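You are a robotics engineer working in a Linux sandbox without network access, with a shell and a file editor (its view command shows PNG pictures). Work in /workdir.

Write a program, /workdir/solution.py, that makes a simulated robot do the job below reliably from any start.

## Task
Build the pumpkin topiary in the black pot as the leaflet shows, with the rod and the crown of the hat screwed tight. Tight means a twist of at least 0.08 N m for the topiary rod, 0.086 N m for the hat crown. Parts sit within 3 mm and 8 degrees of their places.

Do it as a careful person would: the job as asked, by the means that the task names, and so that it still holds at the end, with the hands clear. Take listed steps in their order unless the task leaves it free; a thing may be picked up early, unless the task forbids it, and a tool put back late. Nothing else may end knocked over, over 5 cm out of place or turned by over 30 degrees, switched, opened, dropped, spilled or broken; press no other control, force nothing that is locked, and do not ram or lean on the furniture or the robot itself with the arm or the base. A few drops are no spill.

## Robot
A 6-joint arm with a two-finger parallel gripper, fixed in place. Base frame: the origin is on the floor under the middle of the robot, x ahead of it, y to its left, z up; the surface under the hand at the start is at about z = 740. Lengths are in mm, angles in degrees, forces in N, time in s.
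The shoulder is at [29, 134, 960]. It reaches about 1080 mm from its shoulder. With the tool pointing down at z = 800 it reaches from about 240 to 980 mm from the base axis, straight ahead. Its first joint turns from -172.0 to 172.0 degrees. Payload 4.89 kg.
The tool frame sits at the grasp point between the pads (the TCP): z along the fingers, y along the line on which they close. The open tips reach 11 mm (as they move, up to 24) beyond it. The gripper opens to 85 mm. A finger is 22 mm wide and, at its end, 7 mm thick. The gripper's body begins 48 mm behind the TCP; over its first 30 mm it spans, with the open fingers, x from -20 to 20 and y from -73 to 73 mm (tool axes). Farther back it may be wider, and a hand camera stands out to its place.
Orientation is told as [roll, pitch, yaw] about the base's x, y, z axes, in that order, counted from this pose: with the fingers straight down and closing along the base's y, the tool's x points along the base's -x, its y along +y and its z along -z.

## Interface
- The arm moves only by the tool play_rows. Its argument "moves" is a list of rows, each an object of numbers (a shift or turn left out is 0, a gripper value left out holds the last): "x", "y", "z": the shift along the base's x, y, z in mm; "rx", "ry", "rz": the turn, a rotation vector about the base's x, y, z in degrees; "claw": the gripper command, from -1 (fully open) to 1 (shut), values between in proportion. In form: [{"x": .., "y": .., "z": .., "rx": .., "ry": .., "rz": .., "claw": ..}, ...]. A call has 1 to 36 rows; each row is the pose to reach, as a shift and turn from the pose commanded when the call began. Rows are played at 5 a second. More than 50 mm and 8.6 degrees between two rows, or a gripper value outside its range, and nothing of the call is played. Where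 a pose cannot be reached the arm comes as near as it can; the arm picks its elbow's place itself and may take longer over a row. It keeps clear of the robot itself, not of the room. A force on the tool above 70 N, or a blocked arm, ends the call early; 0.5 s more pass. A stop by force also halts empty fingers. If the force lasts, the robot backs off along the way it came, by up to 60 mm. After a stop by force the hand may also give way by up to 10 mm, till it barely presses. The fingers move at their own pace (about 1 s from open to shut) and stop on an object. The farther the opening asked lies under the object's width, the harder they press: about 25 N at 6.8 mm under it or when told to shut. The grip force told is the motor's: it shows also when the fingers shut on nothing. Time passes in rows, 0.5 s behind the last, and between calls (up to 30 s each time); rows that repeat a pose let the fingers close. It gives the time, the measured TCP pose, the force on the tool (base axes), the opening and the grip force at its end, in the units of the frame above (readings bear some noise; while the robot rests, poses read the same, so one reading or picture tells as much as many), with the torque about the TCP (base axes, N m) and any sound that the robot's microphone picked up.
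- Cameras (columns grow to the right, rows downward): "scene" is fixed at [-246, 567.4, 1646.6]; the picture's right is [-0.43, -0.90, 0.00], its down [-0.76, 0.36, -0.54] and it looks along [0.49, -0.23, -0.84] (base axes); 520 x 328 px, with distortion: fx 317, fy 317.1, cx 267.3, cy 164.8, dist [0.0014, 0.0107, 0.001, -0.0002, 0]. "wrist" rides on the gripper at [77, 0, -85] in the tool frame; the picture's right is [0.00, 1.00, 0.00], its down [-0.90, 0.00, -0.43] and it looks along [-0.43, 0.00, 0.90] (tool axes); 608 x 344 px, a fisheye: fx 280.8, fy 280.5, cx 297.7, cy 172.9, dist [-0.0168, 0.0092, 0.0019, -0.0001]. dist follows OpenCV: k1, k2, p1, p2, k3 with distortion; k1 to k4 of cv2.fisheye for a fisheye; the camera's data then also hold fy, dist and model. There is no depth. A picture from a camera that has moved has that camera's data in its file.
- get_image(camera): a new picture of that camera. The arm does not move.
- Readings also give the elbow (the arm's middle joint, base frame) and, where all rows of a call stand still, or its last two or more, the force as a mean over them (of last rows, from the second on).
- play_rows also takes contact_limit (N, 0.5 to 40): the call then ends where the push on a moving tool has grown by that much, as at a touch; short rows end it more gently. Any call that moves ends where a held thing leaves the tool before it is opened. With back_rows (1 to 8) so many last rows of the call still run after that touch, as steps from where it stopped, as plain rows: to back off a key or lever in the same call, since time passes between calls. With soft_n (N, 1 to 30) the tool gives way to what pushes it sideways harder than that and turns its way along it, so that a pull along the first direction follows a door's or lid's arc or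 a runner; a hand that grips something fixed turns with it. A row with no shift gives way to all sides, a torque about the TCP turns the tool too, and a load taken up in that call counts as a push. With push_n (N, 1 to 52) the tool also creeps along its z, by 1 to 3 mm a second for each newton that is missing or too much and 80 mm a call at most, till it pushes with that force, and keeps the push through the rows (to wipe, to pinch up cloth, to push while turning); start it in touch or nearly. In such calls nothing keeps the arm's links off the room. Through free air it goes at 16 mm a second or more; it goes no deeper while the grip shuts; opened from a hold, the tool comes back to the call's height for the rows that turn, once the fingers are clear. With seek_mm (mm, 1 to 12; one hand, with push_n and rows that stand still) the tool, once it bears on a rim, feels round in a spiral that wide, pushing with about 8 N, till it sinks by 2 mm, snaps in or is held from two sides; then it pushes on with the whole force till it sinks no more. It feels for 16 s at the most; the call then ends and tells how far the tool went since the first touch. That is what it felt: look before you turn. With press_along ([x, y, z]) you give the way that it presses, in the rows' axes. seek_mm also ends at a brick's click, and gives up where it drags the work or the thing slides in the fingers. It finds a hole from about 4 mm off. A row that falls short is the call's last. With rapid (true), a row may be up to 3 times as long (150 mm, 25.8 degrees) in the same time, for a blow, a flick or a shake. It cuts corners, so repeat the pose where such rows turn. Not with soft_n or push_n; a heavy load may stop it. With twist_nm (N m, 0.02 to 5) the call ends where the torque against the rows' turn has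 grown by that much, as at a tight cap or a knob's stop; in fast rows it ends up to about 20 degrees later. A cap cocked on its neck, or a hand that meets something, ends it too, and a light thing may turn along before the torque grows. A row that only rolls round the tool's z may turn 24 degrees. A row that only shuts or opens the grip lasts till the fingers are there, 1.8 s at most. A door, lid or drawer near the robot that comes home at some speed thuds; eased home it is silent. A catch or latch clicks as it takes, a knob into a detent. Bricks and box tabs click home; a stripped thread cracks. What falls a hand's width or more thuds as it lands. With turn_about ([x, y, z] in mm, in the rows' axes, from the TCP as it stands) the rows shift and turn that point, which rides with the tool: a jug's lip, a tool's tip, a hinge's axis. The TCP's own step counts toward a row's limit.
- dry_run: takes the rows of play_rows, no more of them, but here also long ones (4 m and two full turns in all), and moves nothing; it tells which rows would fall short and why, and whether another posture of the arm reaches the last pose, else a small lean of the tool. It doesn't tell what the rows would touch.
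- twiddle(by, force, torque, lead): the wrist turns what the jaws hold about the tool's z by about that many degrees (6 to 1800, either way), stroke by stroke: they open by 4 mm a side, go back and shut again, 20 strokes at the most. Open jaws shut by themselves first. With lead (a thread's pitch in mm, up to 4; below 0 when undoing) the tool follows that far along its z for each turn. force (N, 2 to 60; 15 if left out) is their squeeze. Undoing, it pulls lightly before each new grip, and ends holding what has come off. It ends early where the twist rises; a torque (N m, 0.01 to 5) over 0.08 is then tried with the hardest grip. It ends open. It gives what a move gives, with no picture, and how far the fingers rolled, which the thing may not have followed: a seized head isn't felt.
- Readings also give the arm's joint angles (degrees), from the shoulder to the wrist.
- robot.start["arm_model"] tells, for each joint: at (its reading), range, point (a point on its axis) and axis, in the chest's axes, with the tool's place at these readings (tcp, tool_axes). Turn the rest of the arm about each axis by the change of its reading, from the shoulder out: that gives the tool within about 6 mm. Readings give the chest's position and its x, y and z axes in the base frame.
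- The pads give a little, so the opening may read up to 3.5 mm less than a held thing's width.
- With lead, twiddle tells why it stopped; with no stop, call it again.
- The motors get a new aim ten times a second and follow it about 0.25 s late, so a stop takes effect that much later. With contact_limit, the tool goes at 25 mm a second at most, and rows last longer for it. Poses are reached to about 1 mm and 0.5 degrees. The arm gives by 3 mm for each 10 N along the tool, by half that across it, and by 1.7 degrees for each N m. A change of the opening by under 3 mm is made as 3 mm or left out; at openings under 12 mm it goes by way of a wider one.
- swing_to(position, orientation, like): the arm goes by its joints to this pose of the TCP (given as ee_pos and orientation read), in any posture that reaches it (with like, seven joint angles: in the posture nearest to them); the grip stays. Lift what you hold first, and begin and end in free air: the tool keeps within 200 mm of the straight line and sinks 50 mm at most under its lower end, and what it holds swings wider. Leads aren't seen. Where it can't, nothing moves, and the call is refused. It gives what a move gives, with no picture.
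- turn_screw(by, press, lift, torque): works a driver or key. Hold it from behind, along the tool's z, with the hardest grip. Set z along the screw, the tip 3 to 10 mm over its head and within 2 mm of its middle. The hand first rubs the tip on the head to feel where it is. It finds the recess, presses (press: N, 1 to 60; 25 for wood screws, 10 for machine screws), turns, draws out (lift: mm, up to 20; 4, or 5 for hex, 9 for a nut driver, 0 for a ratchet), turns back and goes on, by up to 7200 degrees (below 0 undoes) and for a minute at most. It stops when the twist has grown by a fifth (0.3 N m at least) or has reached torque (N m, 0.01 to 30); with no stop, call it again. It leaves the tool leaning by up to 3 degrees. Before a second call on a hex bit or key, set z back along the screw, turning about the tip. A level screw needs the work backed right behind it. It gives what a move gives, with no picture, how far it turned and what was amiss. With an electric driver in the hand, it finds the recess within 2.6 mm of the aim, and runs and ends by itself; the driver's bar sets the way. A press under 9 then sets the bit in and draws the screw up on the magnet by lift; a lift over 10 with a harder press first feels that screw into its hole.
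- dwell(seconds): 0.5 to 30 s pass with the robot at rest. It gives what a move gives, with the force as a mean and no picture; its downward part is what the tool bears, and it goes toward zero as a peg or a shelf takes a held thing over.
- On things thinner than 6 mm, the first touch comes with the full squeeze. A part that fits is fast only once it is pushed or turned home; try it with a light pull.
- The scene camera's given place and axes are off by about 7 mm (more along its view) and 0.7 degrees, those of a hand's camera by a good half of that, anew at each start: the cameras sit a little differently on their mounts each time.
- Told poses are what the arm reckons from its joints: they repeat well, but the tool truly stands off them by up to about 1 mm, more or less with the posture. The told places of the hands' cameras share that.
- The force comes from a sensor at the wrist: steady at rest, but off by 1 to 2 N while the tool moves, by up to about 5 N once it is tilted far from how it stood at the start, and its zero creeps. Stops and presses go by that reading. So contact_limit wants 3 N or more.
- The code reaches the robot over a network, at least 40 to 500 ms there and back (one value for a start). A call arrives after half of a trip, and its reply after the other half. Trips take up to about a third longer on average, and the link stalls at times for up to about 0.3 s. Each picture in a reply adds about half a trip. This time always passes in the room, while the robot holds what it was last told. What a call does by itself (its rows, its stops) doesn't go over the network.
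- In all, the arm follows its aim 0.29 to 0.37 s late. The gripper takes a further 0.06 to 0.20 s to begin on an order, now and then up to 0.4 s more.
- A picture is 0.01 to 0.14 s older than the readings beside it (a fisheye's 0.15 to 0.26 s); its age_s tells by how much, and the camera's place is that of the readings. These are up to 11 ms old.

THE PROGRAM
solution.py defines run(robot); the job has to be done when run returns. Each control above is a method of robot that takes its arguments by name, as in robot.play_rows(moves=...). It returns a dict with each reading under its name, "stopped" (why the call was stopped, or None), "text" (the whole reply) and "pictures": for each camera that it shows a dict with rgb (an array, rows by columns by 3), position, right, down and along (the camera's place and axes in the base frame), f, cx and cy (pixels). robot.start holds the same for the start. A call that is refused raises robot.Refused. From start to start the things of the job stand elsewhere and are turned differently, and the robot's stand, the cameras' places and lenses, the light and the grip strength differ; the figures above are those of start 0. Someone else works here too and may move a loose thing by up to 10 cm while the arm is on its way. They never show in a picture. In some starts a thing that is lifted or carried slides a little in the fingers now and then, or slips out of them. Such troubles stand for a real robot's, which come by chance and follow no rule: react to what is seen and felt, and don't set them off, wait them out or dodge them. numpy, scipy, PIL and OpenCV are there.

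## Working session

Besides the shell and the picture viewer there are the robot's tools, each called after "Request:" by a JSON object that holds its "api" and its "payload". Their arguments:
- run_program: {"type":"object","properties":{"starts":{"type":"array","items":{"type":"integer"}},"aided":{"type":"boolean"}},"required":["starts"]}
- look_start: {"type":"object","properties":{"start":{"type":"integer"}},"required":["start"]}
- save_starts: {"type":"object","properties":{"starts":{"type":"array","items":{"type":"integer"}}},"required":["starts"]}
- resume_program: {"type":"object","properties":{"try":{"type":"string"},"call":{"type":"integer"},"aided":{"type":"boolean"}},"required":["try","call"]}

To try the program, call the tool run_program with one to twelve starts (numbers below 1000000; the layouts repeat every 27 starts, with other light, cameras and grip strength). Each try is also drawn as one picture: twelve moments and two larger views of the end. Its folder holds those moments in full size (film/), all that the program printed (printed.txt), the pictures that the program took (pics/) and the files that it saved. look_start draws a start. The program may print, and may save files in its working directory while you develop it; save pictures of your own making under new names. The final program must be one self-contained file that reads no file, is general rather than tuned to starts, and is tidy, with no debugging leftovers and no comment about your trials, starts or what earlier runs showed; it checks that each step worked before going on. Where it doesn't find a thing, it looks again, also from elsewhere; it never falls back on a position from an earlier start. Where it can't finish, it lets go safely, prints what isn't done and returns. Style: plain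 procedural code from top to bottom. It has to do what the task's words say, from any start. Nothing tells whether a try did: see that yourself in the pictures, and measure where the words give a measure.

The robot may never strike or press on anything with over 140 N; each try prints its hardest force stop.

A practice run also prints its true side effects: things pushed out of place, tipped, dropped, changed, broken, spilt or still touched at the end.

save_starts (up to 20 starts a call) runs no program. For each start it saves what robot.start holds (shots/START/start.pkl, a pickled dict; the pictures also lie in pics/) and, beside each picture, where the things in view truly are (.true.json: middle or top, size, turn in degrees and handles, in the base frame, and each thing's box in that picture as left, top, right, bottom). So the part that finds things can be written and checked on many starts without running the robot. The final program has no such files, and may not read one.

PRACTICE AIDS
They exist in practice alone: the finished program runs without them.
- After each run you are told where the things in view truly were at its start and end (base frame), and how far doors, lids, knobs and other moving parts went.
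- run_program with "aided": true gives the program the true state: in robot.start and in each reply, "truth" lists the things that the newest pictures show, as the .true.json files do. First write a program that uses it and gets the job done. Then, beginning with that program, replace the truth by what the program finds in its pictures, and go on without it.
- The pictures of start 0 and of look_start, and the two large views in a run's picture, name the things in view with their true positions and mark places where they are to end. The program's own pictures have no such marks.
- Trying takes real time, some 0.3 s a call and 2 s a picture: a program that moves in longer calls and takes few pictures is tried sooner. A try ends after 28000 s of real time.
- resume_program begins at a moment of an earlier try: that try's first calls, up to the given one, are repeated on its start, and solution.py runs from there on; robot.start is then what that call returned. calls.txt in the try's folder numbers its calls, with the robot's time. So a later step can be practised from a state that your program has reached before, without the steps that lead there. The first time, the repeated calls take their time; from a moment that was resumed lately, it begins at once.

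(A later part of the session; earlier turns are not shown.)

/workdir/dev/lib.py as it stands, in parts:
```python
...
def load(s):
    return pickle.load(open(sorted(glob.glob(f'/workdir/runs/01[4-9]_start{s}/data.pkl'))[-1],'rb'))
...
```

```bash
cd /workdir; cat dev/p3_find.py; cat dev/lib.py; cat dev/env.py; cat dev/collect.py
```

```text
# ---------------------------------------------------------------- colours on a plan of the table

def ramp(value, low, high):
    return np.clip((value - low) / (high - low), 0, 1)


COLOURS = {     # how much a pixel looks like each colour, from its tones relative to the table's grey
    'green': lambda red, yellow, light: ramp(red, -0.09, -0.16) * ramp(yellow, 0.1, 0.2),
    'orange': lambda red, yellow, light: ramp(red, 0.42, 0.55) * ramp(yellow, 0.5, 0.8),
    'yellow': lambda red, yellow, light: ramp(yellow, 0.6, 0.85) * ramp(red, 0, 0.1) * ramp(red, 0.55, 0.42),
    'purple': lambda red, yellow, light: ramp(yellow, -0.2, -0.4),
    'black': lambda red, yellow, light: ramp(light, -0.7, -1.1) * ramp(np.hypot(red, yellow), 0.45, 0.3),
    'white': lambda red, yellow, light: (ramp(red - 0.2 * yellow, 0.01, 0.03) * ramp(np.hypot(red, yellow), 0.22, 0.15)
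                                         * ramp(light, -1.0, -0.7)),
    'wood': lambda red, yellow, light: (ramp(yellow, 0.12, 0.22) * ramp(yellow, 0.8, 0.6)
                                        * ramp(red, 0.05, 0.11) * ramp(red, 0.4, 0.3)),
    'brown': lambda red, yellow, light: ramp(yellow - 0.5 * light, 0.2, 0.8) * ramp(yellow, 0.2, 0.3) * ramp(yellow, 0.9, 0.7),
}


def colour_map(view, colour):
    if colour not in view:
        view[colour] = COLOURS[colour](*(tone - np.float32(grey) for tone, grey in zip(view['tones'], state['grey'])))
    return view[colour]


def cover(image, view, points, value):
    """Paint the silhouette of some points into an image."""
    return cv2.fillConvexPoly(image, cv2.convexHull(project(view, points).round().astype(np.int32)), value)


def blank_out(views, known=(), leaflet=True):
    """Mark in each view the pixels that the fingers, the known things and the leaflet leave free."""
    bodies = []
    for thing in known:
        radius, length = SIZE[thing['kind']]
        bodies.append(thing['pos'] + solid((radius + 2, -length / 2), (radius + 2, length / 2))[0] @ frame_along(thing['axis']).T)
    if leaflet and state['leaflet'] is not None:
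        x, y, yaw = state['leaflet']
        bodies.append([x, y, state['table']] + SHAPES['leaflet'][0][0] @ turn([0, 0, yaw]).T)
    for view in views:
        rows, columns = np.indices(view['rgb'].shape[:2])
        view['free'] = in_sight(view, np.dstack([columns, rows])).astype(np.float32)
        for body in bodies:
            cover(view['free'], view, body, 0)


def level_grid(centre, half, cell):
    steps = cell * np.arange(-round(half / cell), round(half / cell) + 1)
    return np.dstack(np.meshgrid(centre[0] + steps, centre[1] + steps))


def plan_view(views, colour, grid, height):
    """The mean over the views of a colour at a height above the grid, and whether they see it."""
    points = np.dstack([grid, np.zeros(grid.shape[:2]) + height])
    total, seen = 0, 0
    for view in views:
        pixels = project(view, points)
        weight = sample(view['free'], pixels) * ramp(np.linalg.norm(points - view['position'], axis=2), 850, 550)
        total, seen = total + weight * sample(colour_map(view, colour), pixels), seen + weight
    return total / (seen + 0.3), seen / (seen + 0.3)


def contrast(inner, outer):
    return inner / inner.sum() - outer / outer.sum()


def spots(plan, grid, radius, count):
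    """The places, with their scores, where a plan is most above its surroundings within a radius."""
    cell, reach = grid[0, 1, 0] - grid[0, 0, 0], 1.3 * radius + 12
    away = np.linalg.norm(level_grid((0, 0), reach, cell), axis=2)
    response = cv2.filter2D(plan, -1, contrast(away < 0.9 * radius, (away > 1.2 * radius + 3) & (away <= reach)))
    found = []
    for _ in range(count):
        best = np.unravel_index(np.argmax(response), response.shape)
        found.append((grid[best], response[best]))
        response[np.linalg.norm(grid - grid[best], axis=2) < radius + 12] = -1
    return found


def best_place(layers, grid, yaws):
    """Where (x, y, yaw) patterns match plans best, and how well; a layer is a plan and its pattern(x, y)."""
    offsets, options = level_grid((0, 0), 260, grid[0, 1, 0] - grid[0, 0, 0]), []
    for yaw in yaws:
        x, y = np.moveaxis(in_frame(offsets, np.array([0, 0, yaw])), -1, 0)
        response = sum(cv2.filter2D(plan, -1, pattern(x, y), borderType=cv2.BORDER_CONSTANT) for plan, pattern in layers)
        best = np.unravel_index(np.argmax(response), response.shape)
        options.append((np.r_[grid[best], yaw], response[best]))
    return max(options, key=lambda option: option[1])


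# ---------------------------------------------------------------- finding things

def fit_level(kind, place, height, views, slack, reaches):
    """Fit a board or the leaflet, given as (x, y, yaw); returns that and the share of the outline found."""
    pos, frame, share = fit(SHAPES[kind], np.r_[place[:2], state['table'] + height], turn([0, 0, place[2]]), views,
                            [slack, slack, FIXED, FIXED, FIXED, slack / 3], reaches)
    return np.r_[pos[:2], bearing(frame[:, 0])], share


def set_topiary(pos, frame):
    things['pot'] = {'kind': 'pot', 'pos': pos, 'axis': UP, 'frame': frame}
    for thing in things.values():
        if 'seat' in thing:
            thing['pos'] = pos + frame @ thing['seat']


def find_pot(views):
    """Find the pot anywhere in the views by its green top. Returns whether it was there."""
    blank_out(views)
    grid = level_grid(np.mean([view['position'] for view in views], 0), 540, 6)
    plan = plan_view(views, 'green', grid, state['table'] + 2 * POT_TOP)[0]
    (spot, score), = spots(plan, grid, SIZE['pot'][0], 1)
    if score < 0.35:
        return False
    shape, slack = topiary_shape(), [15, 15, FIXED, FIXED, FIXED, 15]
    pos = fit(shape[:1], np.r_[spot, state['table'] + POT_TOP], np.eye(3), views, slack, (10, 6, 3))[0]
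    near = bearing(things['pot']['frame'][:, 0]) if 'pot' in things else 0.0
    pos, frame, share = best_fit(fit(shape, pos, turn([0, 0, near + yaw]), views, slack, (4, 2, 2)) for yaw in range(-90, 90, 6))
    note('find_pot %.2f %.2f' % (score, share), pos)  #DEV
    set_topiary(pos, frame)
    return True


def measure_grey(views):
    """Take the table round the pot as the neutral colour."""
    ring = things['pot']['pos'] + np.vstack([circle(radius, -POT_TOP) for radius in (85, 100, 115, 130)])
    pixels = [project(view, ring) for view in views]
    light = np.vstack([sample(view['rgb'], at[None])[0][in_sight(view, at)] for view, at in zip(views, pixels)])
    state['grey'] = np.median(tones(np.log(light)), axis=1)
    for view in views:
        for colour in COLOURS:
            view.pop(colour, None)


def find_leaflet(views):
    """The leaflet is a sloping sheet of white paper that faces the robot from beyond the pot."""
    pot, layers = things['pot']['pos'], []
    blank_out(views, things.values(), leaflet=False)
    grid = level_grid(pot + 300 * heading(bearing(pot - ARM_BASE)), 480, 8)
    for height in (0, 50, 110, 170):
        row = np.interp(height, LEAFLET_FACE[1:3, 2], LEAFLET_FACE[1:3, 1])
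        plan, seen = plan_view(views, 'white', grid, state['table'] + height)

        def pattern(x, y, row=row, foot=height == 0):
            strip, within = (y > row) & (y < row + 17), np.abs(x) < LEAFLET_HALF[0]
            beside = strip & ~within & (np.abs(x) < LEAFLET_HALF[0] + 35)
            return contrast(strip & within, beside | (foot & within & (y < row) & (y > row - 20)))
        layers.append((plan - 0.3 * seen, pattern))
    place, score = best_place(layers, grid, bearing(pot - ARM_BASE) - 90 + np.arange(-45, 46, 3))
    if score > 0.6:
        state['leaflet'], share = fit_level('leaflet', place, 0, views, 10, (8, 6, 4, 3))
        note('leaflet %.2f %.2f' % (score, share), state['leaflet'], dev_err('leaflet', state['leaflet']))  #DEV


def find_boards(views, grid):
    """The two wooden boards; how well each height's outline fits tells the thick one from the thin one."""
    def pattern(x, y):
        beyond = np.maximum(np.abs(x) - BOARD_HALF[0], np.abs(y) - BOARD_HALF[1])
        return contrast((beyond < 0) & (beyond > -40), (beyond > 4) & (beyond < 24))
    blank_out(views, things.values())
    plan, state['boards'] = plan_view(views, 'wood', grid, state['table'] + 15)[0], []
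    for _ in BOARD_HEIGHTS:
        place, score = best_place([(plan, pattern)], grid, range(0, 180, 4))
        plan[(np.abs(in_frame(grid, place)) < BOARD_HALF + 10).all(2)] = 0
        if score > 0.3:
            height, place, share = best_fit((height, *fit_level('board', place, height, views, 8, (7, 5, 3, 2, 2)))
                                            for height in BOARD_HEIGHTS)
            state['boards'].append(np.r_[place, height])
            note('board %.2f %.2f' % (score, share), state['boards'][-1], dev_err('board', place))  #DEV


# How parts look: the radius of the spot that the first colour makes, and each colour's least share.
LOOKS = {'large': (29, {'orange': 0.6}), 'small': (21, {'purple': 0.6}), 'collar': (27, {'green': 0.6}),
         'brim': (28, {'black': 0.6}), 'crown': (14, {'black': 0.3, 'orange': 0.03}),
         'pick': (9, {'orange': 0.12, 'yellow': 0.08}), 'bead': (13, {'yellow': 0.45}),
         'medium': (25, {'white': 0.4}), 'rod': (7, {'brown': 0.3})}


def resting_poses(kind, spot):
    """The ways, as (middle, axis), in which a part may rest with its coloured spot at a place."""
    radius, length = SIZE[kind]
    floor = np.r_[spot[:2], support_under(spot)]
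    if kind == 'rod':
        return [(floor + (length / 2 - 22) * UP, UP)]
    if kind == 'pick':
        lying = [direction(a, 104) for a in range(0, 360, 24)]
        return [(floor + 10 * UP, UP)] + [(floor + 8.8 * UP - 10 * axis, axis) for axis in lying]
    if kind == 'crown':
        return [(floor + length / 2 * UP, UP)] + [(floor + 13 * UP, direction(a, 102)) for a in range(0, 360, 24)]
    leaning = [(22, 60)] if length < radius else [(24, 60), (48, 36), (72, 30), (92, 30)]
    middle = np.r_[spot[:2], state['table'] + 14] if length < radius else floor + radius * UP
    return [(floor + length / 2 * UP, UP)] + [(middle, direction(a, tilt)) for tilt, step in leaning for a in range(0, 360, step)]


def colour_match(kind, pos, frame, views):
    """How well the colours within a part's silhouette suit it (0 to 1)."""
    masks = [cover(np.zeros(view['rgb'].shape[:2], np.uint8), view, pos + SHAPES[kind][0][0] @ frame.T, 1) for view in views]
    area = max(1, sum(int(mask.sum()) for mask in masks))
    return min(min(1.0, sum((colour_map(view, colour) * mask).sum() for view, mask in zip(views, masks)) / area / least)
               for colour, least in LOOKS[kind][1].items())


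def identify(kind, poses, views):
    """Starting from each of some poses, the part that explains the views best, with its score (0 to 1)."""
    middle = poses[0][0]
    views = sorted((view for view in views if in_sight(view, project(view, middle))),
                   key=lambda view: np.linalg.norm(view['position'] - middle))[:5]
    if len(views) < 2:
        return None, 0.0
    slack = [6, 6, 4, 15, 15, 15] if kind != 'rod' else [6, 6, 2, 1, 1, 1]
    rough = sorted((fit(SHAPES[kind], pos, frame_along(axis), views, slack, (6, 3)) for pos, axis in poses),
                   key=lambda result: -result[2])
    pos, frame, share = best_fit(fit(SHAPES[kind], pos, frame, views, slack, (4, 3, 2, 2)) for pos, frame, _ in rough[:4])
    axis = -frame[:, 2] if frame[2, 2] < 0 and kind in RINGS else frame[:, 2]
    return {'kind': kind, 'pos': pos, 'axis': axis}, share * colour_match(kind, pos, frame, views)


def find_parts(views, grid):
    """Find every part that is not yet on the topiary, the plainest kinds first."""
    for kind, (radius, colours) in LOOKS.items():
        names = [name for name, wanted, _ in STEPS if wanted == kind and name not in things]
        if not names:
            continue
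        blank_out(views, things.values())
        rises = {'pick': [14], 'crown': [24], 'rod': [40, 70, 100, 130, 155]}.get(kind, [SIZE[kind][1] / 2 + 3])
        plan = np.mean([plan_view(views, next(iter(colours)), grid, support_under(grid) + rise)[0] for rise in rises], 0)
        found = [identify(kind, resting_poses(kind, spot), views)
                 for spot, score in spots(plan, grid, radius, len(names) + 2) if score > 0.08]
        found.sort(key=lambda option: -option[1])
        note(kind, ['%.2f' % f[1] for f in found], [dev_err(kind, f[0]['pos']) for f in found[:len(names)] if f[0]])  #DEV
        for thing, score in found:
            apart = thing and all(np.linalg.norm(thing['pos'] - other['pos']) > 18 for other in things.values())
            if names and apart and score > 0.22:
                things[names.pop(0)] = thing


def map_table(views):
    """Find the leaflet, the boards and the loose parts afresh."""
    for name in [name for name, thing in things.items() if name != 'pot' and 'seat' not in thing]:
        del things[name]
    grid = level_grid(things['pot']['pos'], 620, 4)
    if state['leaflet'] is None:
        find_leaflet(views)
    find_boards(views, grid)
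    find_parts(views, grid)
import pickle,glob,cv2,numpy as np,math
STARTS=[0,1,2,3,4,6,8,10,12,13,14,19,21,23]
KIND={'topiary pot':'pot','leaf collar':'collar','large bored pumpkin':'large','spacer bead':'bead','medium bored pumpkin':'medium','small bored pumpkin':'small','hat brim':'brim','candy corn pick':'pick','topiary rod':'rod','hat crown':'crown'}
def load(s):
    return pickle.load(open(sorted(glob.glob(f'/workdir/runs/01[4-9]_start{s}/data.pkl'))[-1],'rb'))
def proj0(pic,P):
    d=np.asarray(P,float)-pic['position']; x,y,z=d@pic['right'],d@pic['down'],d@pic['along']
    r=np.hypot(x,y)+1e-9; t=np.arctan2(r,z); k=pic['dist']; td=t*(1+k[0]*t**2+k[1]*t**4+k[2]*t**6+k[3]*t**8)
    return np.stack([pic['cx']+pic['f']*td*x/r,pic['cy']+pic['fy']*td*y/r],-1)
from lib import *
import sys,os
for part in ('p1_motion.py','p2_fit.py','p3_find.py'):
    if os.path.exists('/workdir/dev/'+part): exec(compile(open('/workdir/dev/'+part).read(),part,'exec'))
from mont import montage
np.set_printoptions(precision=2,suppress=True,linewidth=200)
def setup(s):
    D=load(s); state.update(load=None,table=740.0,boards={},leaflet=None,mount=(np.zeros(3),np.eye(3),1.0)); things.clear()
    for l in D['log']: l['view']=view_of(l['pic'])
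    return D
def truth_of(D,l):
    t=D['things'][l['tag']]
    c=[x for x in l['truth'] if KIND.get(x['name'])==t['kind']]
    return min(c,key=lambda x:np.linalg.norm(np.array(x['centre'])-t['pos'])) if c else None
def draw(kind,pos,frame,view,h=55,sc=3,centre=None):
    u,v=project(view,pos if centre is None else centre).round().astype(int)
    im=cv2.copyMakeBorder(np.clip((view['rgb']**(1/2.2)-4)*1.4,0,255).astype(np.uint8)[...,::-1],400,400,400,400,0)[v+400-h:v+400+h,u+400-h:u+400+h]
    im=cv2.resize(im,None,fx=sc,fy=sc,interpolation=cv2.INTER_CUBIC)
    for x,y in outline(kind,pos,frame,view)[1]:
        cv2.circle(im,(int(round(((x-u+h+0.5)*sc-0.5))),int(round(((y-v+h+0.5)*sc-0.5)))),0,(255,255,0),-1)
    return im
def calib(D):
    L=[l for l in D['log'] if l['tag'].startswith('pot')]; t=truth_of(D,L[-1])
    L=[l for l in L if truth_of(D,l)['centre']==t['centre']]
    pos,frame=np.array(t['centre']),turn([0,0,t['yaw']]); V=[l['view'] for l in L]
    state['mount']=(np.zeros(3),np.eye(3),1.0)
    pos,frame,sh=fit('pot',pos,frame,V,[20,20,3,.01,.01,20],(10,8,6,4,3,2,2),calibrate=True)
    S=[l['view'] for l in D['log'] if l['tag'] in('survey','leaf') and any(x['centre']==t['centre'] for x in l['truth'])]
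    pos,frame,sh=fit('pot',pos,frame,V+S,[20,20,3,.01,.01,20],(4,3,2,2,2),calibrate=True)
    return t,pos,frame,sh,V
DEBUG=True
def set_grey(views):
    ring=things['pot']['pos']+np.vstack([circle(r,-40) for r in (85,100,115,130)])
    S=[]
    for v in views:
        px=project(v,ring); S.append(sample(v['rgb'],px[None])[0][in_sight(v,px)])
    state['grey']=np.median(tones(np.log(np.vstack(S))),axis=1)

import pickle
KIND={'topiary pot':'pot','leaf collar':'collar','large bored pumpkin':'large','spacer bead':'bead','medium bored pumpkin':'medium','small bored pumpkin':'small','hat brim':'brim','candy corn pick':'pick','topiary rod':'rod','hat crown':'crown'}
def run(robot):
    state.update(robot=robot,claw=-1.0,load=None,table=740.0,boards={},leaflet=None); take_readings(robot.start)
    log=[]
    def snap(tag):
        r=robot.get_image(camera='wrist'); log.append(dict(tag=tag,pic=r['pictures']['wrist'],truth=r['truth'],p=state['p'],R=state['R'])); return r
    T=list(robot.start['truth']); pot=np.array([t for t in T if 'pot' in t['name']][0]['centre']); az=bearing(pot-ARM_BASE)
    go([state['p'][0],state['p'][1],1100])
    for d in (-50,-25,0,25,50):
        e=(ARM_BASE+heading(az+d)*600+UP*140,hand(az+d,18)); play(arc(state['aim'],e)+[e]*2); T+=snap('survey')['truth']
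    seen=[]
    for t in T:
        if (t['name'],t['centre']) in seen: continue
        seen.append((t['name'],t['centre'])); c=np.array(t['centre'])
        if t['name'] in KIND:
            k=KIND[t['name']]; things[k+str(len(seen))]=dict(kind=k,pos=c,axis=UP)
        elif 'board' in t['name']: state['boards'][t['name']]=np.r_[c[:2],t['yaw'],t['size'][2]]
        else: state['leaflet']=np.r_[c[:2],t['yaw']]
    if state['leaflet'] is None:
        e=(ARM_BASE+heading(az)*600+UP*140,hand(az,-12)); play(arc(state['aim'],e)+[e]*2)
        for t in snap('leaf')['truth']:
            if 'leaflet' in t['name']: state['leaflet']=np.r_[t['centre'][:2],t['yaw']]
    try:
      for n,t in sorted(things.items(),key=lambda x:(x[1]['kind']!='pot',bearing(x[1]['pos']-ARM_BASE))):
        c=t['pos']+UP*{'pot':40,'rod':60}.get(t['kind'],0)
        V=viewpoints(c,4 if t['kind'] in('pot','medium') else 3,skip=(n,))
        if len(V)<3: print(n,len(V))
        for p,R,a in V:
            try: travel(p,R)
            except Trouble as e: print(n,e); continue
            snap(n)
        if t['kind']=='pot':
            for yaw,lean in ((az,40),(az+90,-30),(az-90,-30)):
                R=hand(yaw,lean); p=c-R@CAMERA_AXES[:,2]*190-R@CAMERA_AT
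                try: travel(p,R); snap(n)
                except Trouble as e: print(n,e)
    finally:
        pickle.dump(dict(log=log,things=things,boards=state['boards'],leaflet=state['leaflet'],start={k:v for k,v in robot.start.items()}),open('data.pkl','wb'))
```

View /workdir/start0/pics/000_scene.png

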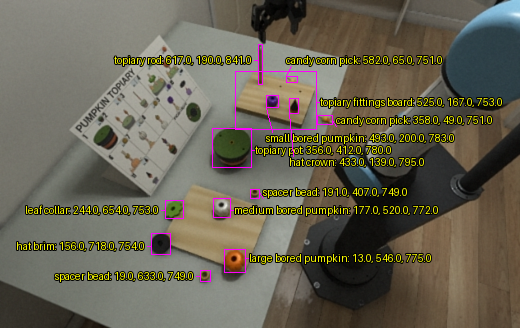

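```bash
cd /workdir; ls runs pics; cat start0/pics/000_scene.json | head -50; ls runs/015_start*/ | head -30; cat dev/t6.py dev/t7.py dev/mont.py dev/crops.py
```

```text
pics:

runs:
002_start1
004_start8
005_start8
006_start8
007_start8
008_start8
009_start0
009_start8
010_start8
011_start8
012_start8
013_start0
013_start1
013_start2
013_start3
013_start4
013_start6
014_start0
014_start10
015_start1
015_start12
015_start13
015_start14
015_start19
015_start2
015_start21
015_start23
015_start3
015_start4
015_start6
015_start8
{"position": [-246.0, 567.4, 1646.6], "right": [-0.4293, -0.9032, 0.0], "down": [-0.7615, 0.362, -0.5377], "along": [0.4856, -0.2308, -0.8431], "f": 317.0, "cx": 267.3, "cy": 164.8, "fy": 317.1, "dist": [0.0014, 0.0107, 0.001, -0.0002, 0], "model": "radial", "age_s": 0.052}runs/015_start1/:
calls.txt
data.pkl
film
film.png
pics
printed.txt
solution.py

runs/015_start12/:
calls.txt
data.pkl
film
film.png
pics
printed.txt
solution.py

runs/015_start13/:
calls.txt
data.pkl
film
film.png
pics
printed.txt
solution.py

runs/015_start14/:
calls.txt
data.pkl
from env import *
import time
DEBUG=False
for s in [int(a) for a in sys.argv[1].split(',')]:
    D=setup(s); calib(D); V=[l['view'] for l in D['log'] if l['tag'] in('survey','leaf')]
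    state['grey']=np.array([0,0.08,4.9]); t0=time.time()
    find_pot(V); set_grey(V); find_leaflet(V)
    for v in V: v['clear']=clear_map(v)
    grid=level_grid(things['pot']['pos'],600,4); find_boards(V,grid)
    out=[]
    for k in LOOKS:
        o=k+':'
        for sp,r in spots(k,V,grid,4 if k in('pick','bead') else 3):
            d=min(np.linalg.norm(t['pos'][:2]-sp) for t in D['things'].values() if t['kind']==k)
            if r<0.1 and d>20: continue
            th,sc=identify(k,sp,V)
            e=min(np.linalg.norm(t['pos']-th['pos']) for t in D['things'].values() if t['kind']==k) if th else -1
            o+=' %s%.2f/%.2f'%('*' if d<20 else '',r,sc)+('(%.0f)'%e if d<20 else '')
        out.append(o)
    print(s,' '.join(out),'%.0fs'%(time.time()-t0),flush=True)
from env import *
for s in STARTS:
    D=setup(s); t,pos,fr,sh,V=calib(D); m0=state['mount']
    S=[l['view'] for l in D['log'][:5]]
    if s==21: continue
    out=[]
    for sc in (0.985,0.99,0.995,1.0,1.005,1.01,1.015):
        VV=[dict(v,f=v['f']*sc,fy=v['fy']*sc) for v in V+S]
        state['mount']=m0
        p,f,sh=fit('pot',pos,fr,VV,[20,20,3,.01,.01,20],(5,4,3,2,2),calibrate=True); out.append('%.3f(%.1f)'%(sh,p[2]-780))
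    state['mount']=m0
    per=[(fit('pot',pos,fr,[v],[20,20,.01,.01,.01,20],(5,4,2,2))[0]-pos)[:2] for v in S[1:4]]
    print(s,*out,*per)
import cv2, numpy as np, sys
def montage(files, out, cols=3, scale=1.0, labels=None):
    ims=[cv2.imread(f) if isinstance(f,str) else f for f in files]
    ims=[cv2.resize(i,None,fx=scale,fy=scale,interpolation=cv2.INTER_CUBIC) if scale!=1 else i.copy() for i in ims]
    h=max(i.shape[0] for i in ims); w=max(i.shape[1] for i in ims)
    rows=(len(ims)+cols-1)//cols
    M=np.zeros((rows*h,cols*w,3),np.uint8)
    for k,i in enumerate(ims):
        if labels: cv2.putText(i,str(labels[k]),(3,14),0,0.5,(0,255,255),1)
        M[k//cols*h:k//cols*h+i.shape[0],k%cols*w:k%cols*w+i.shape[1]]=i
    cv2.imwrite(out,M)
import sys
from lib import *
from mont import montage
kinds=sys.argv[1].split(','); ims=[];labs=[]
starts=[int(a) for a in sys.argv[2].split(',')] if len(sys.argv)>2 else STARTS
h=int(sys.argv[3]) if len(sys.argv)>3 else 55
for s in starts:
    D=load(s)
    for l in D['log']:
        if any(l['tag'].startswith(k) for k in kinds):
            u,v=proj0(l['pic'],D['things'][l['tag']]['pos']).astype(int)
            im=cv2.copyMakeBorder(l['pic']['rgb'][...,::-1],200,200,200,200,0)
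            ims.append(im[v+200-h:v+200+h,u+200-h:u+200+h].copy()); labs.append(f"{s} {l['tag']}")
montage(ims,'m1.png',cols=12,scale=150/(2*h),labels=labs)
```

```bash
cd /workdir; for d in 005_start8 006_start8 007_start8 008_start8 009_start8 010_start8 011_start8 012_start8; do echo == $d; wc -l runs/$d/solution.py runs/$d/printed.txt; done; diff <(cat dev/lib0.py) runs/012_start8/solution.py | grep '^>' | cut -c3- | head -80; cut -c1-220 runs/012_start8/printed.txt | head -70
```

```text
== 005_start8
  59 runs/005_start8/solution.py
  38 runs/005_start8/printed.txt
  97 total
== 006_start8
 108 runs/006_start8/solution.py
  11 runs/006_start8/printed.txt
 119 total
== 007_start8
  118 runs/007_start8/solution.py
   31 runs/007_start8/printed.txt
  149 total
== 008_start8
 114 runs/008_start8/solution.py
   3 runs/008_start8/printed.txt
 117 total
== 009_start8
 104 runs/009_start8/solution.py
   2 runs/009_start8/printed.txt
 106 total
== 010_start8
  132 runs/010_start8/solution.py
   61 runs/010_start8/printed.txt
  193 total
== 011_start8
 121 runs/011_start8/solution.py
  24 runs/011_start8/printed.txt
 145 total
== 012_start8
 123 runs/012_start8/solution.py
  46 runs/012_start8/printed.txt
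 169 total
def raw(d,n=1,hold=1,**kw):
    rows=[dict(x=d[0]*f,y=d[1]*f,z=d[2]*f,claw=S['claw']) for f in [(i+1)/n for i in range(n)]+[1]*hold]
    return note(S['robot'].play_rows(moves=rows,**kw))
def run(robot):
    begin(robot)
    move(S['p']+[0,0,60],hold=2)
    for name,seq in (('zero',[(0,0,0)]*4),('x+',[(.3,0,0)]*8),('x-',[(-.3,0,0)]*8),('z',[(0,0,-2)]*5+[(0,0,2)]*5),('big',[(0,0,-20),(0,0,20)]*3+[(0,0,0)]*2)):
        cmd=S['p'].copy(); print(name,end=': ')
        for d in seq:
            cmd+=d; raw(d); print((S['p']-cmd).round(1),end='')
        print()
    for name,c,d,h,gz,yaw,seat in (('collar',(288,754,745),56,10,1.0,110,820),('large',(-31,451,763),60,46,12,200,830)):
        t=-38; c=np.array(c,float); R=hand(yaw,t)
        low=ext(d)*math.cos(math.radians(t))+11*abs(math.sin(math.radians(t)))
        zt=c[2]-h/2+gz+low
        u=R[:,2]; s=min((zt-c[2])/-u[2],ext(d)-3)
        corner=ext(d)*u+11*R[:,0]*(1 if R[2,0]<0 else -1)
        p=np.r_[(c-corner)[:2]-unit(u[:2])*2,zt] if h<12 else np.r_[(c-s*u)[:2],zt]
        grip(min(85,d+18)); over(p+[0,0,50],R,1060); move(p,step=15,hold=2); r=grip(0,6)
        rel=S['R'].T@(c-S['p']); move(p+[0,0,40],step=10); move([p[0],p[1],1060])
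        R=hand(136,t); top=np.array([363,326,1005+h/2+4.])-R@rel
        jmove([top[0],top[1],1070],R)
        for off in [(2,0),(0,-2),(-3,0),(0,3.5)]:
            move(top+[off[0],off[1],0],R,step=15,hold=2); F0=np.array(raw((0,0,0),hold=3)['mean force']); print(name,off)
            for k in range(6):
                r=raw((0,0,top[2]-32-S['p'][2]),n=8,hold=0,contact_limit=3)
                if not r['stopped']: print('   through',(S['p']-top).round(1)); break
                a=(S['p']-top).round(1); r=raw((0,0,-1.5),hold=3); F=np.array(r['mean force'])-F0
                print('  ',a,(S['p']-top).round(1),F.round(1))
                l=np.linalg.norm(F[:2]); raw(np.r_[F[:2]/l*0.8,2.0])
            move(np.r_[S['p'][:2],top[2]],step=6)
        move(top,R,hold=2); move(top-[0,0,30],step=3,contact_limit=8); move(np.r_[S['p'][:2],seat+h/2-(R@rel)[2]-3],step=5,contact_limit=5)
        grip(d+10); move(S['p']-unit(np.r_[R[:2,2],0])*45+[0,0,20],step=10)
zero: [ 0.   0.  -0.1][ 0.   0.  -0.1][ 0.   0.  -0.1][ 0.   0.  -0.1]
x+: [-0.3  0.   0. ][ 0.3 -0.4  0.1][-0.  -0.4  0.1][-0.3 -0.4  0.1][-0.6 -0.4  0.1][ 0.6 -0.1  0. ][ 0.3 -0.1  0. ][-0.  -0.1  0. ]
x-: [0.3 0.  0. ][0.6 0.  0. ][0.9 0.  0. ][-0.3 -0.5  0. ][ 0.  -0.5  0. ][ 0.3 -0.5  0. ][ 0.6 -0.5  0. ][0.  0.2 0.1]
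z: [ 0.  -0.2  0.2][ 0.1 -0.1  0.1][-0.1 -0.2  0. ][ 0.2  0.  -0.2][-0.1 -0.2  0. ][-0.1 -0.3  0.2][ 0.1 -0.1  0.1][ 0.1 -0.1  0.1][ 0.1 -0.2  0. ][ 0.  -0.2  0.1]
big: [-0.2 -0.2  0.5][0.  0.  0.1][0. 0. 0.][-0.1 -0.1  0.2][0.1 0.  0.2][-0.2 -0.8  0.5][-0.1 -0.8  0.3][-0.1 -0.8  0.4]
collar (2, 0)
   [  1.6  -0.3 -19.2] [  1.5  -0.4 -19.5] [-0.3 -0.2  2.9]
   [  1.5  -0.5 -19.4] [  1.5  -0.5 -20.6] [-0.6 -0.   2.2]
   through [  0.   -0.7 -31.9]
collar (0, -2)
   [  0.4  -1.5 -19.6] [  0.   -1.6 -21.2] [0.  0.2 1.1]
   through [  0.5  -1.  -31.9]
collar (-3, 0)
   [ -2.7   0.6 -17.8] [ -2.7   0.5 -18.4] [-0.   0.2  0.5]
   [ -2.    0.3 -19.1] [ -2.1   0.4 -19.2] [ 1.2 -0.9  2.5]
   [ -1.7   0.4 -19.3] [ -1.5   0.4 -19.8] [ 1.3 -0.4  2.7]
   [ -0.9   0.5 -20.1] [ -0.8   0.2 -21.1] [ 0.3  0.1 -0.2]
   [ -0.2  -0.3 -30.4] [ -0.6   0.  -30.9] [ 1.8 -1.   0.8]
   through [  0.5  -0.3 -32.5]
collar (0, 3.5)
   [  0.1   3.5 -17.6] [  0.1   3.2 -18.1] [-0.9 -0.7  3.4]
   [ -0.7   2.9 -17.9] [ -0.6   2.7 -18.2] [-0.7 -0.6  3.8]
   [ -1.1   2.7 -17.9] [ -0.9   2.4 -18.2] [-0.2 -0.2  3.7]
   [ -2.2   2.2 -18.5] [ -2.   2. -19.] [-0.4 -0.   2.7]
   [ -2.6   2.3 -18.4] [ -2.4   2.  -18.8] [-0.4  0.1  3.1]
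   [ -2.8   2.3 -18.3] [ -3.    2.4 -18.4] [ 1.  -0.7  3.3]
large (2, 0)
   [  1.2   0.1 -17.8] [  1.5  -0.1 -19. ] [-0.3  0.  -0.2]
   [  1.5  -0.2 -19.2] [  1.5  -0.4 -19.5] [-0.8 -0.5  2.7]
   through [  0.   -0.7 -31.4]
large (0, -2)
   [  0.2  -1.6 -19.3] [  0.3  -1.8 -20.1] [-0.5  0.1  1.4]
   [ -0.1  -1.1 -20. ] [ -0.5  -1.8 -20.8] [1.2 1.3 0.6]
   through [  0.   -0.8 -32. ]
large (-3, 0)
   [ -2.7  -0.5 -17. ] [ -2.4  -0.6 -17.5] [0.9 0.3 3.1]
   [ -1.7   0.1 -18.3] [ -1.3  -0.  -18.6] [ 0.9 -0.5  2.3]
   [ -1.   -0.1 -19.2] [ -0.9  -0.4 -20.2] [0.9 0.2 1.2]
   through [ -0.3  -0.4 -31.9]
large (0, 3.5)
   [ 0.3  3.7 -4.7] [ 0.4  3.6 -6.4] [ 0.  -0.2  0.4]
   [  0.2   2.4 -17.6] [  0.2   2.2 -18. ] [0.5 0.  2.8]
   [  0.8   2.7 -17. ] [  0.9   2.5 -17.4] [0.6 0.2 2.6]
   [  1.6   3.2 -16.5] [  1.7   3.2 -16.6] [0.  0.5 3.2]
   [  1.9   3.5 -16.5] [  1.9   3.4 -16.6] [-0.4  0.4  3.2]
   [  1.6   3.8 -16.6] [  1.7   3.9 -16.7] [-0.5 -1.3  5.1]
```

```bash
cd /workdir; python3 -c "
import json
T=json.load(open('shots/0/pics/000_scene.true.json')) if __import__('os').path.exists('shots/0/pics/000_scene.true.json') else None
print(json.dumps(T)[:3500])
"; ls shots/0 shots/0/pics
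```

```text
{"time_s": 0.0, "things": [{"name": "topiary pot", "centre": [356.0, 412.0, 780.0], "size": [121.0, 122.0, 80.0], "yaw": -150.0, "tilt": 0, "foot_top_z": [740.0, 820.0], "box": [212, 128, 251, 167]}, {"name": "leaf collar", "centre": [244.0, 654.0, 753.0], "size": [56.0, 56.0, 10.0], "yaw": -70.0, "tilt": 16, "foot_top_z": [737.0, 768.0], "box": [165, 200, 183, 218]}, {"name": "large bored pumpkin", "centre": [13.0, 546.0, 775.0], "size": [60.0, 60.0, 46.0], "yaw": -150.0, "tilt": 0, "foot_top_z": [752.0, 798.0], "box": [224, 249, 245, 272]}, {"name": "spacer bead", "centre": [19.0, 633.0, 749.0], "size": [27.0, 27.0, 18.0], "yaw": -40.0, "tilt": 0, "foot_top_z": [740.0, 758.0], "box": [200, 270, 210, 281]}, {"name": "medium bored pumpkin", "centre": [177.0, 520.0, 772.0], "size": [52.0, 52.0, 40.0], "yaw": 122.0, "tilt": 0, "foot_top_z": [752.0, 792.0], "box": [213, 198, 230, 217]}, {"name": "spacer bead", "centre": [191.0, 407.0, 749.0], "size": [27.0, 27.0, 18.0], "yaw": -22.0, "tilt": 180, "foot_top_z": [740.0, 758.0], "box": [250, 189, 259, 198]}, {"name": "small bored pumpkin", "centre": [493.0, 200.0, 783.0], "size": [44.0, 44.0, 34.0], "yaw": -45.0, "tilt": 0, "foot_top_z": [766.0, 800.0], "box": [266, 95, 278, 107]}, {"name": "hat brim", "centre": [156.0, 718.0, 754.0], "size": [57.0, 57.0, 9.0], "yaw": -144.0, "tilt": 20, "foot_top_z": [740.0, 767.0], "box": [151, 233, 170, 254]}, {"name": "candy corn pick", "centre": [582.0, 65.0, 751.0], "size": [23.0, 23.0, 60.0], "yaw": -66.0, "tilt": 104, "foot_top_z": [731.0, 772.0], "box": [286, 76, 297, 82]}, {"name": "candy corn pick", "centre": [358.0, 49.0, 751.0], "size": [23.0, 23.0, 60.0], "yaw": -29.0, "tilt": 104, "foot_top_z": [729.0, 774.0], "box": [317, 115, 332, 124]}, {"name": "topiary rod", "centre":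 [617.0, 190.0, 841.0], "size": [14.0, 14.0, 194.0], "yaw": -45.0, "tilt": 0, "foot_top_z": [744.0, 938.0], "box": [258, 44, 262, 84]}, {"name": "hat crown", "centre": [433.0, 139.0, 795.0], "size": [32.0, 32.0, 58.0], "yaw": -45.0, "tilt": 0, "foot_top_z": [766.0, 824.0], "box": [289, 98, 298, 113]}, {"name": "topiary fittings board", "centre": [525.0, 167.0, 753.0], "size": [199.0, 259.0, 26.0], "yaw": -45.0, "tilt": 0, "foot_top_z": [740.0, 766.0], "box": [235, 71, 316, 129]}]}
shots/0:
pics
start.pkl

shots/0/pics:
000_scene.json
000_scene.png
000_scene.true.json
000_wrist.json
000_wrist.png
000_wrist.true.json
```

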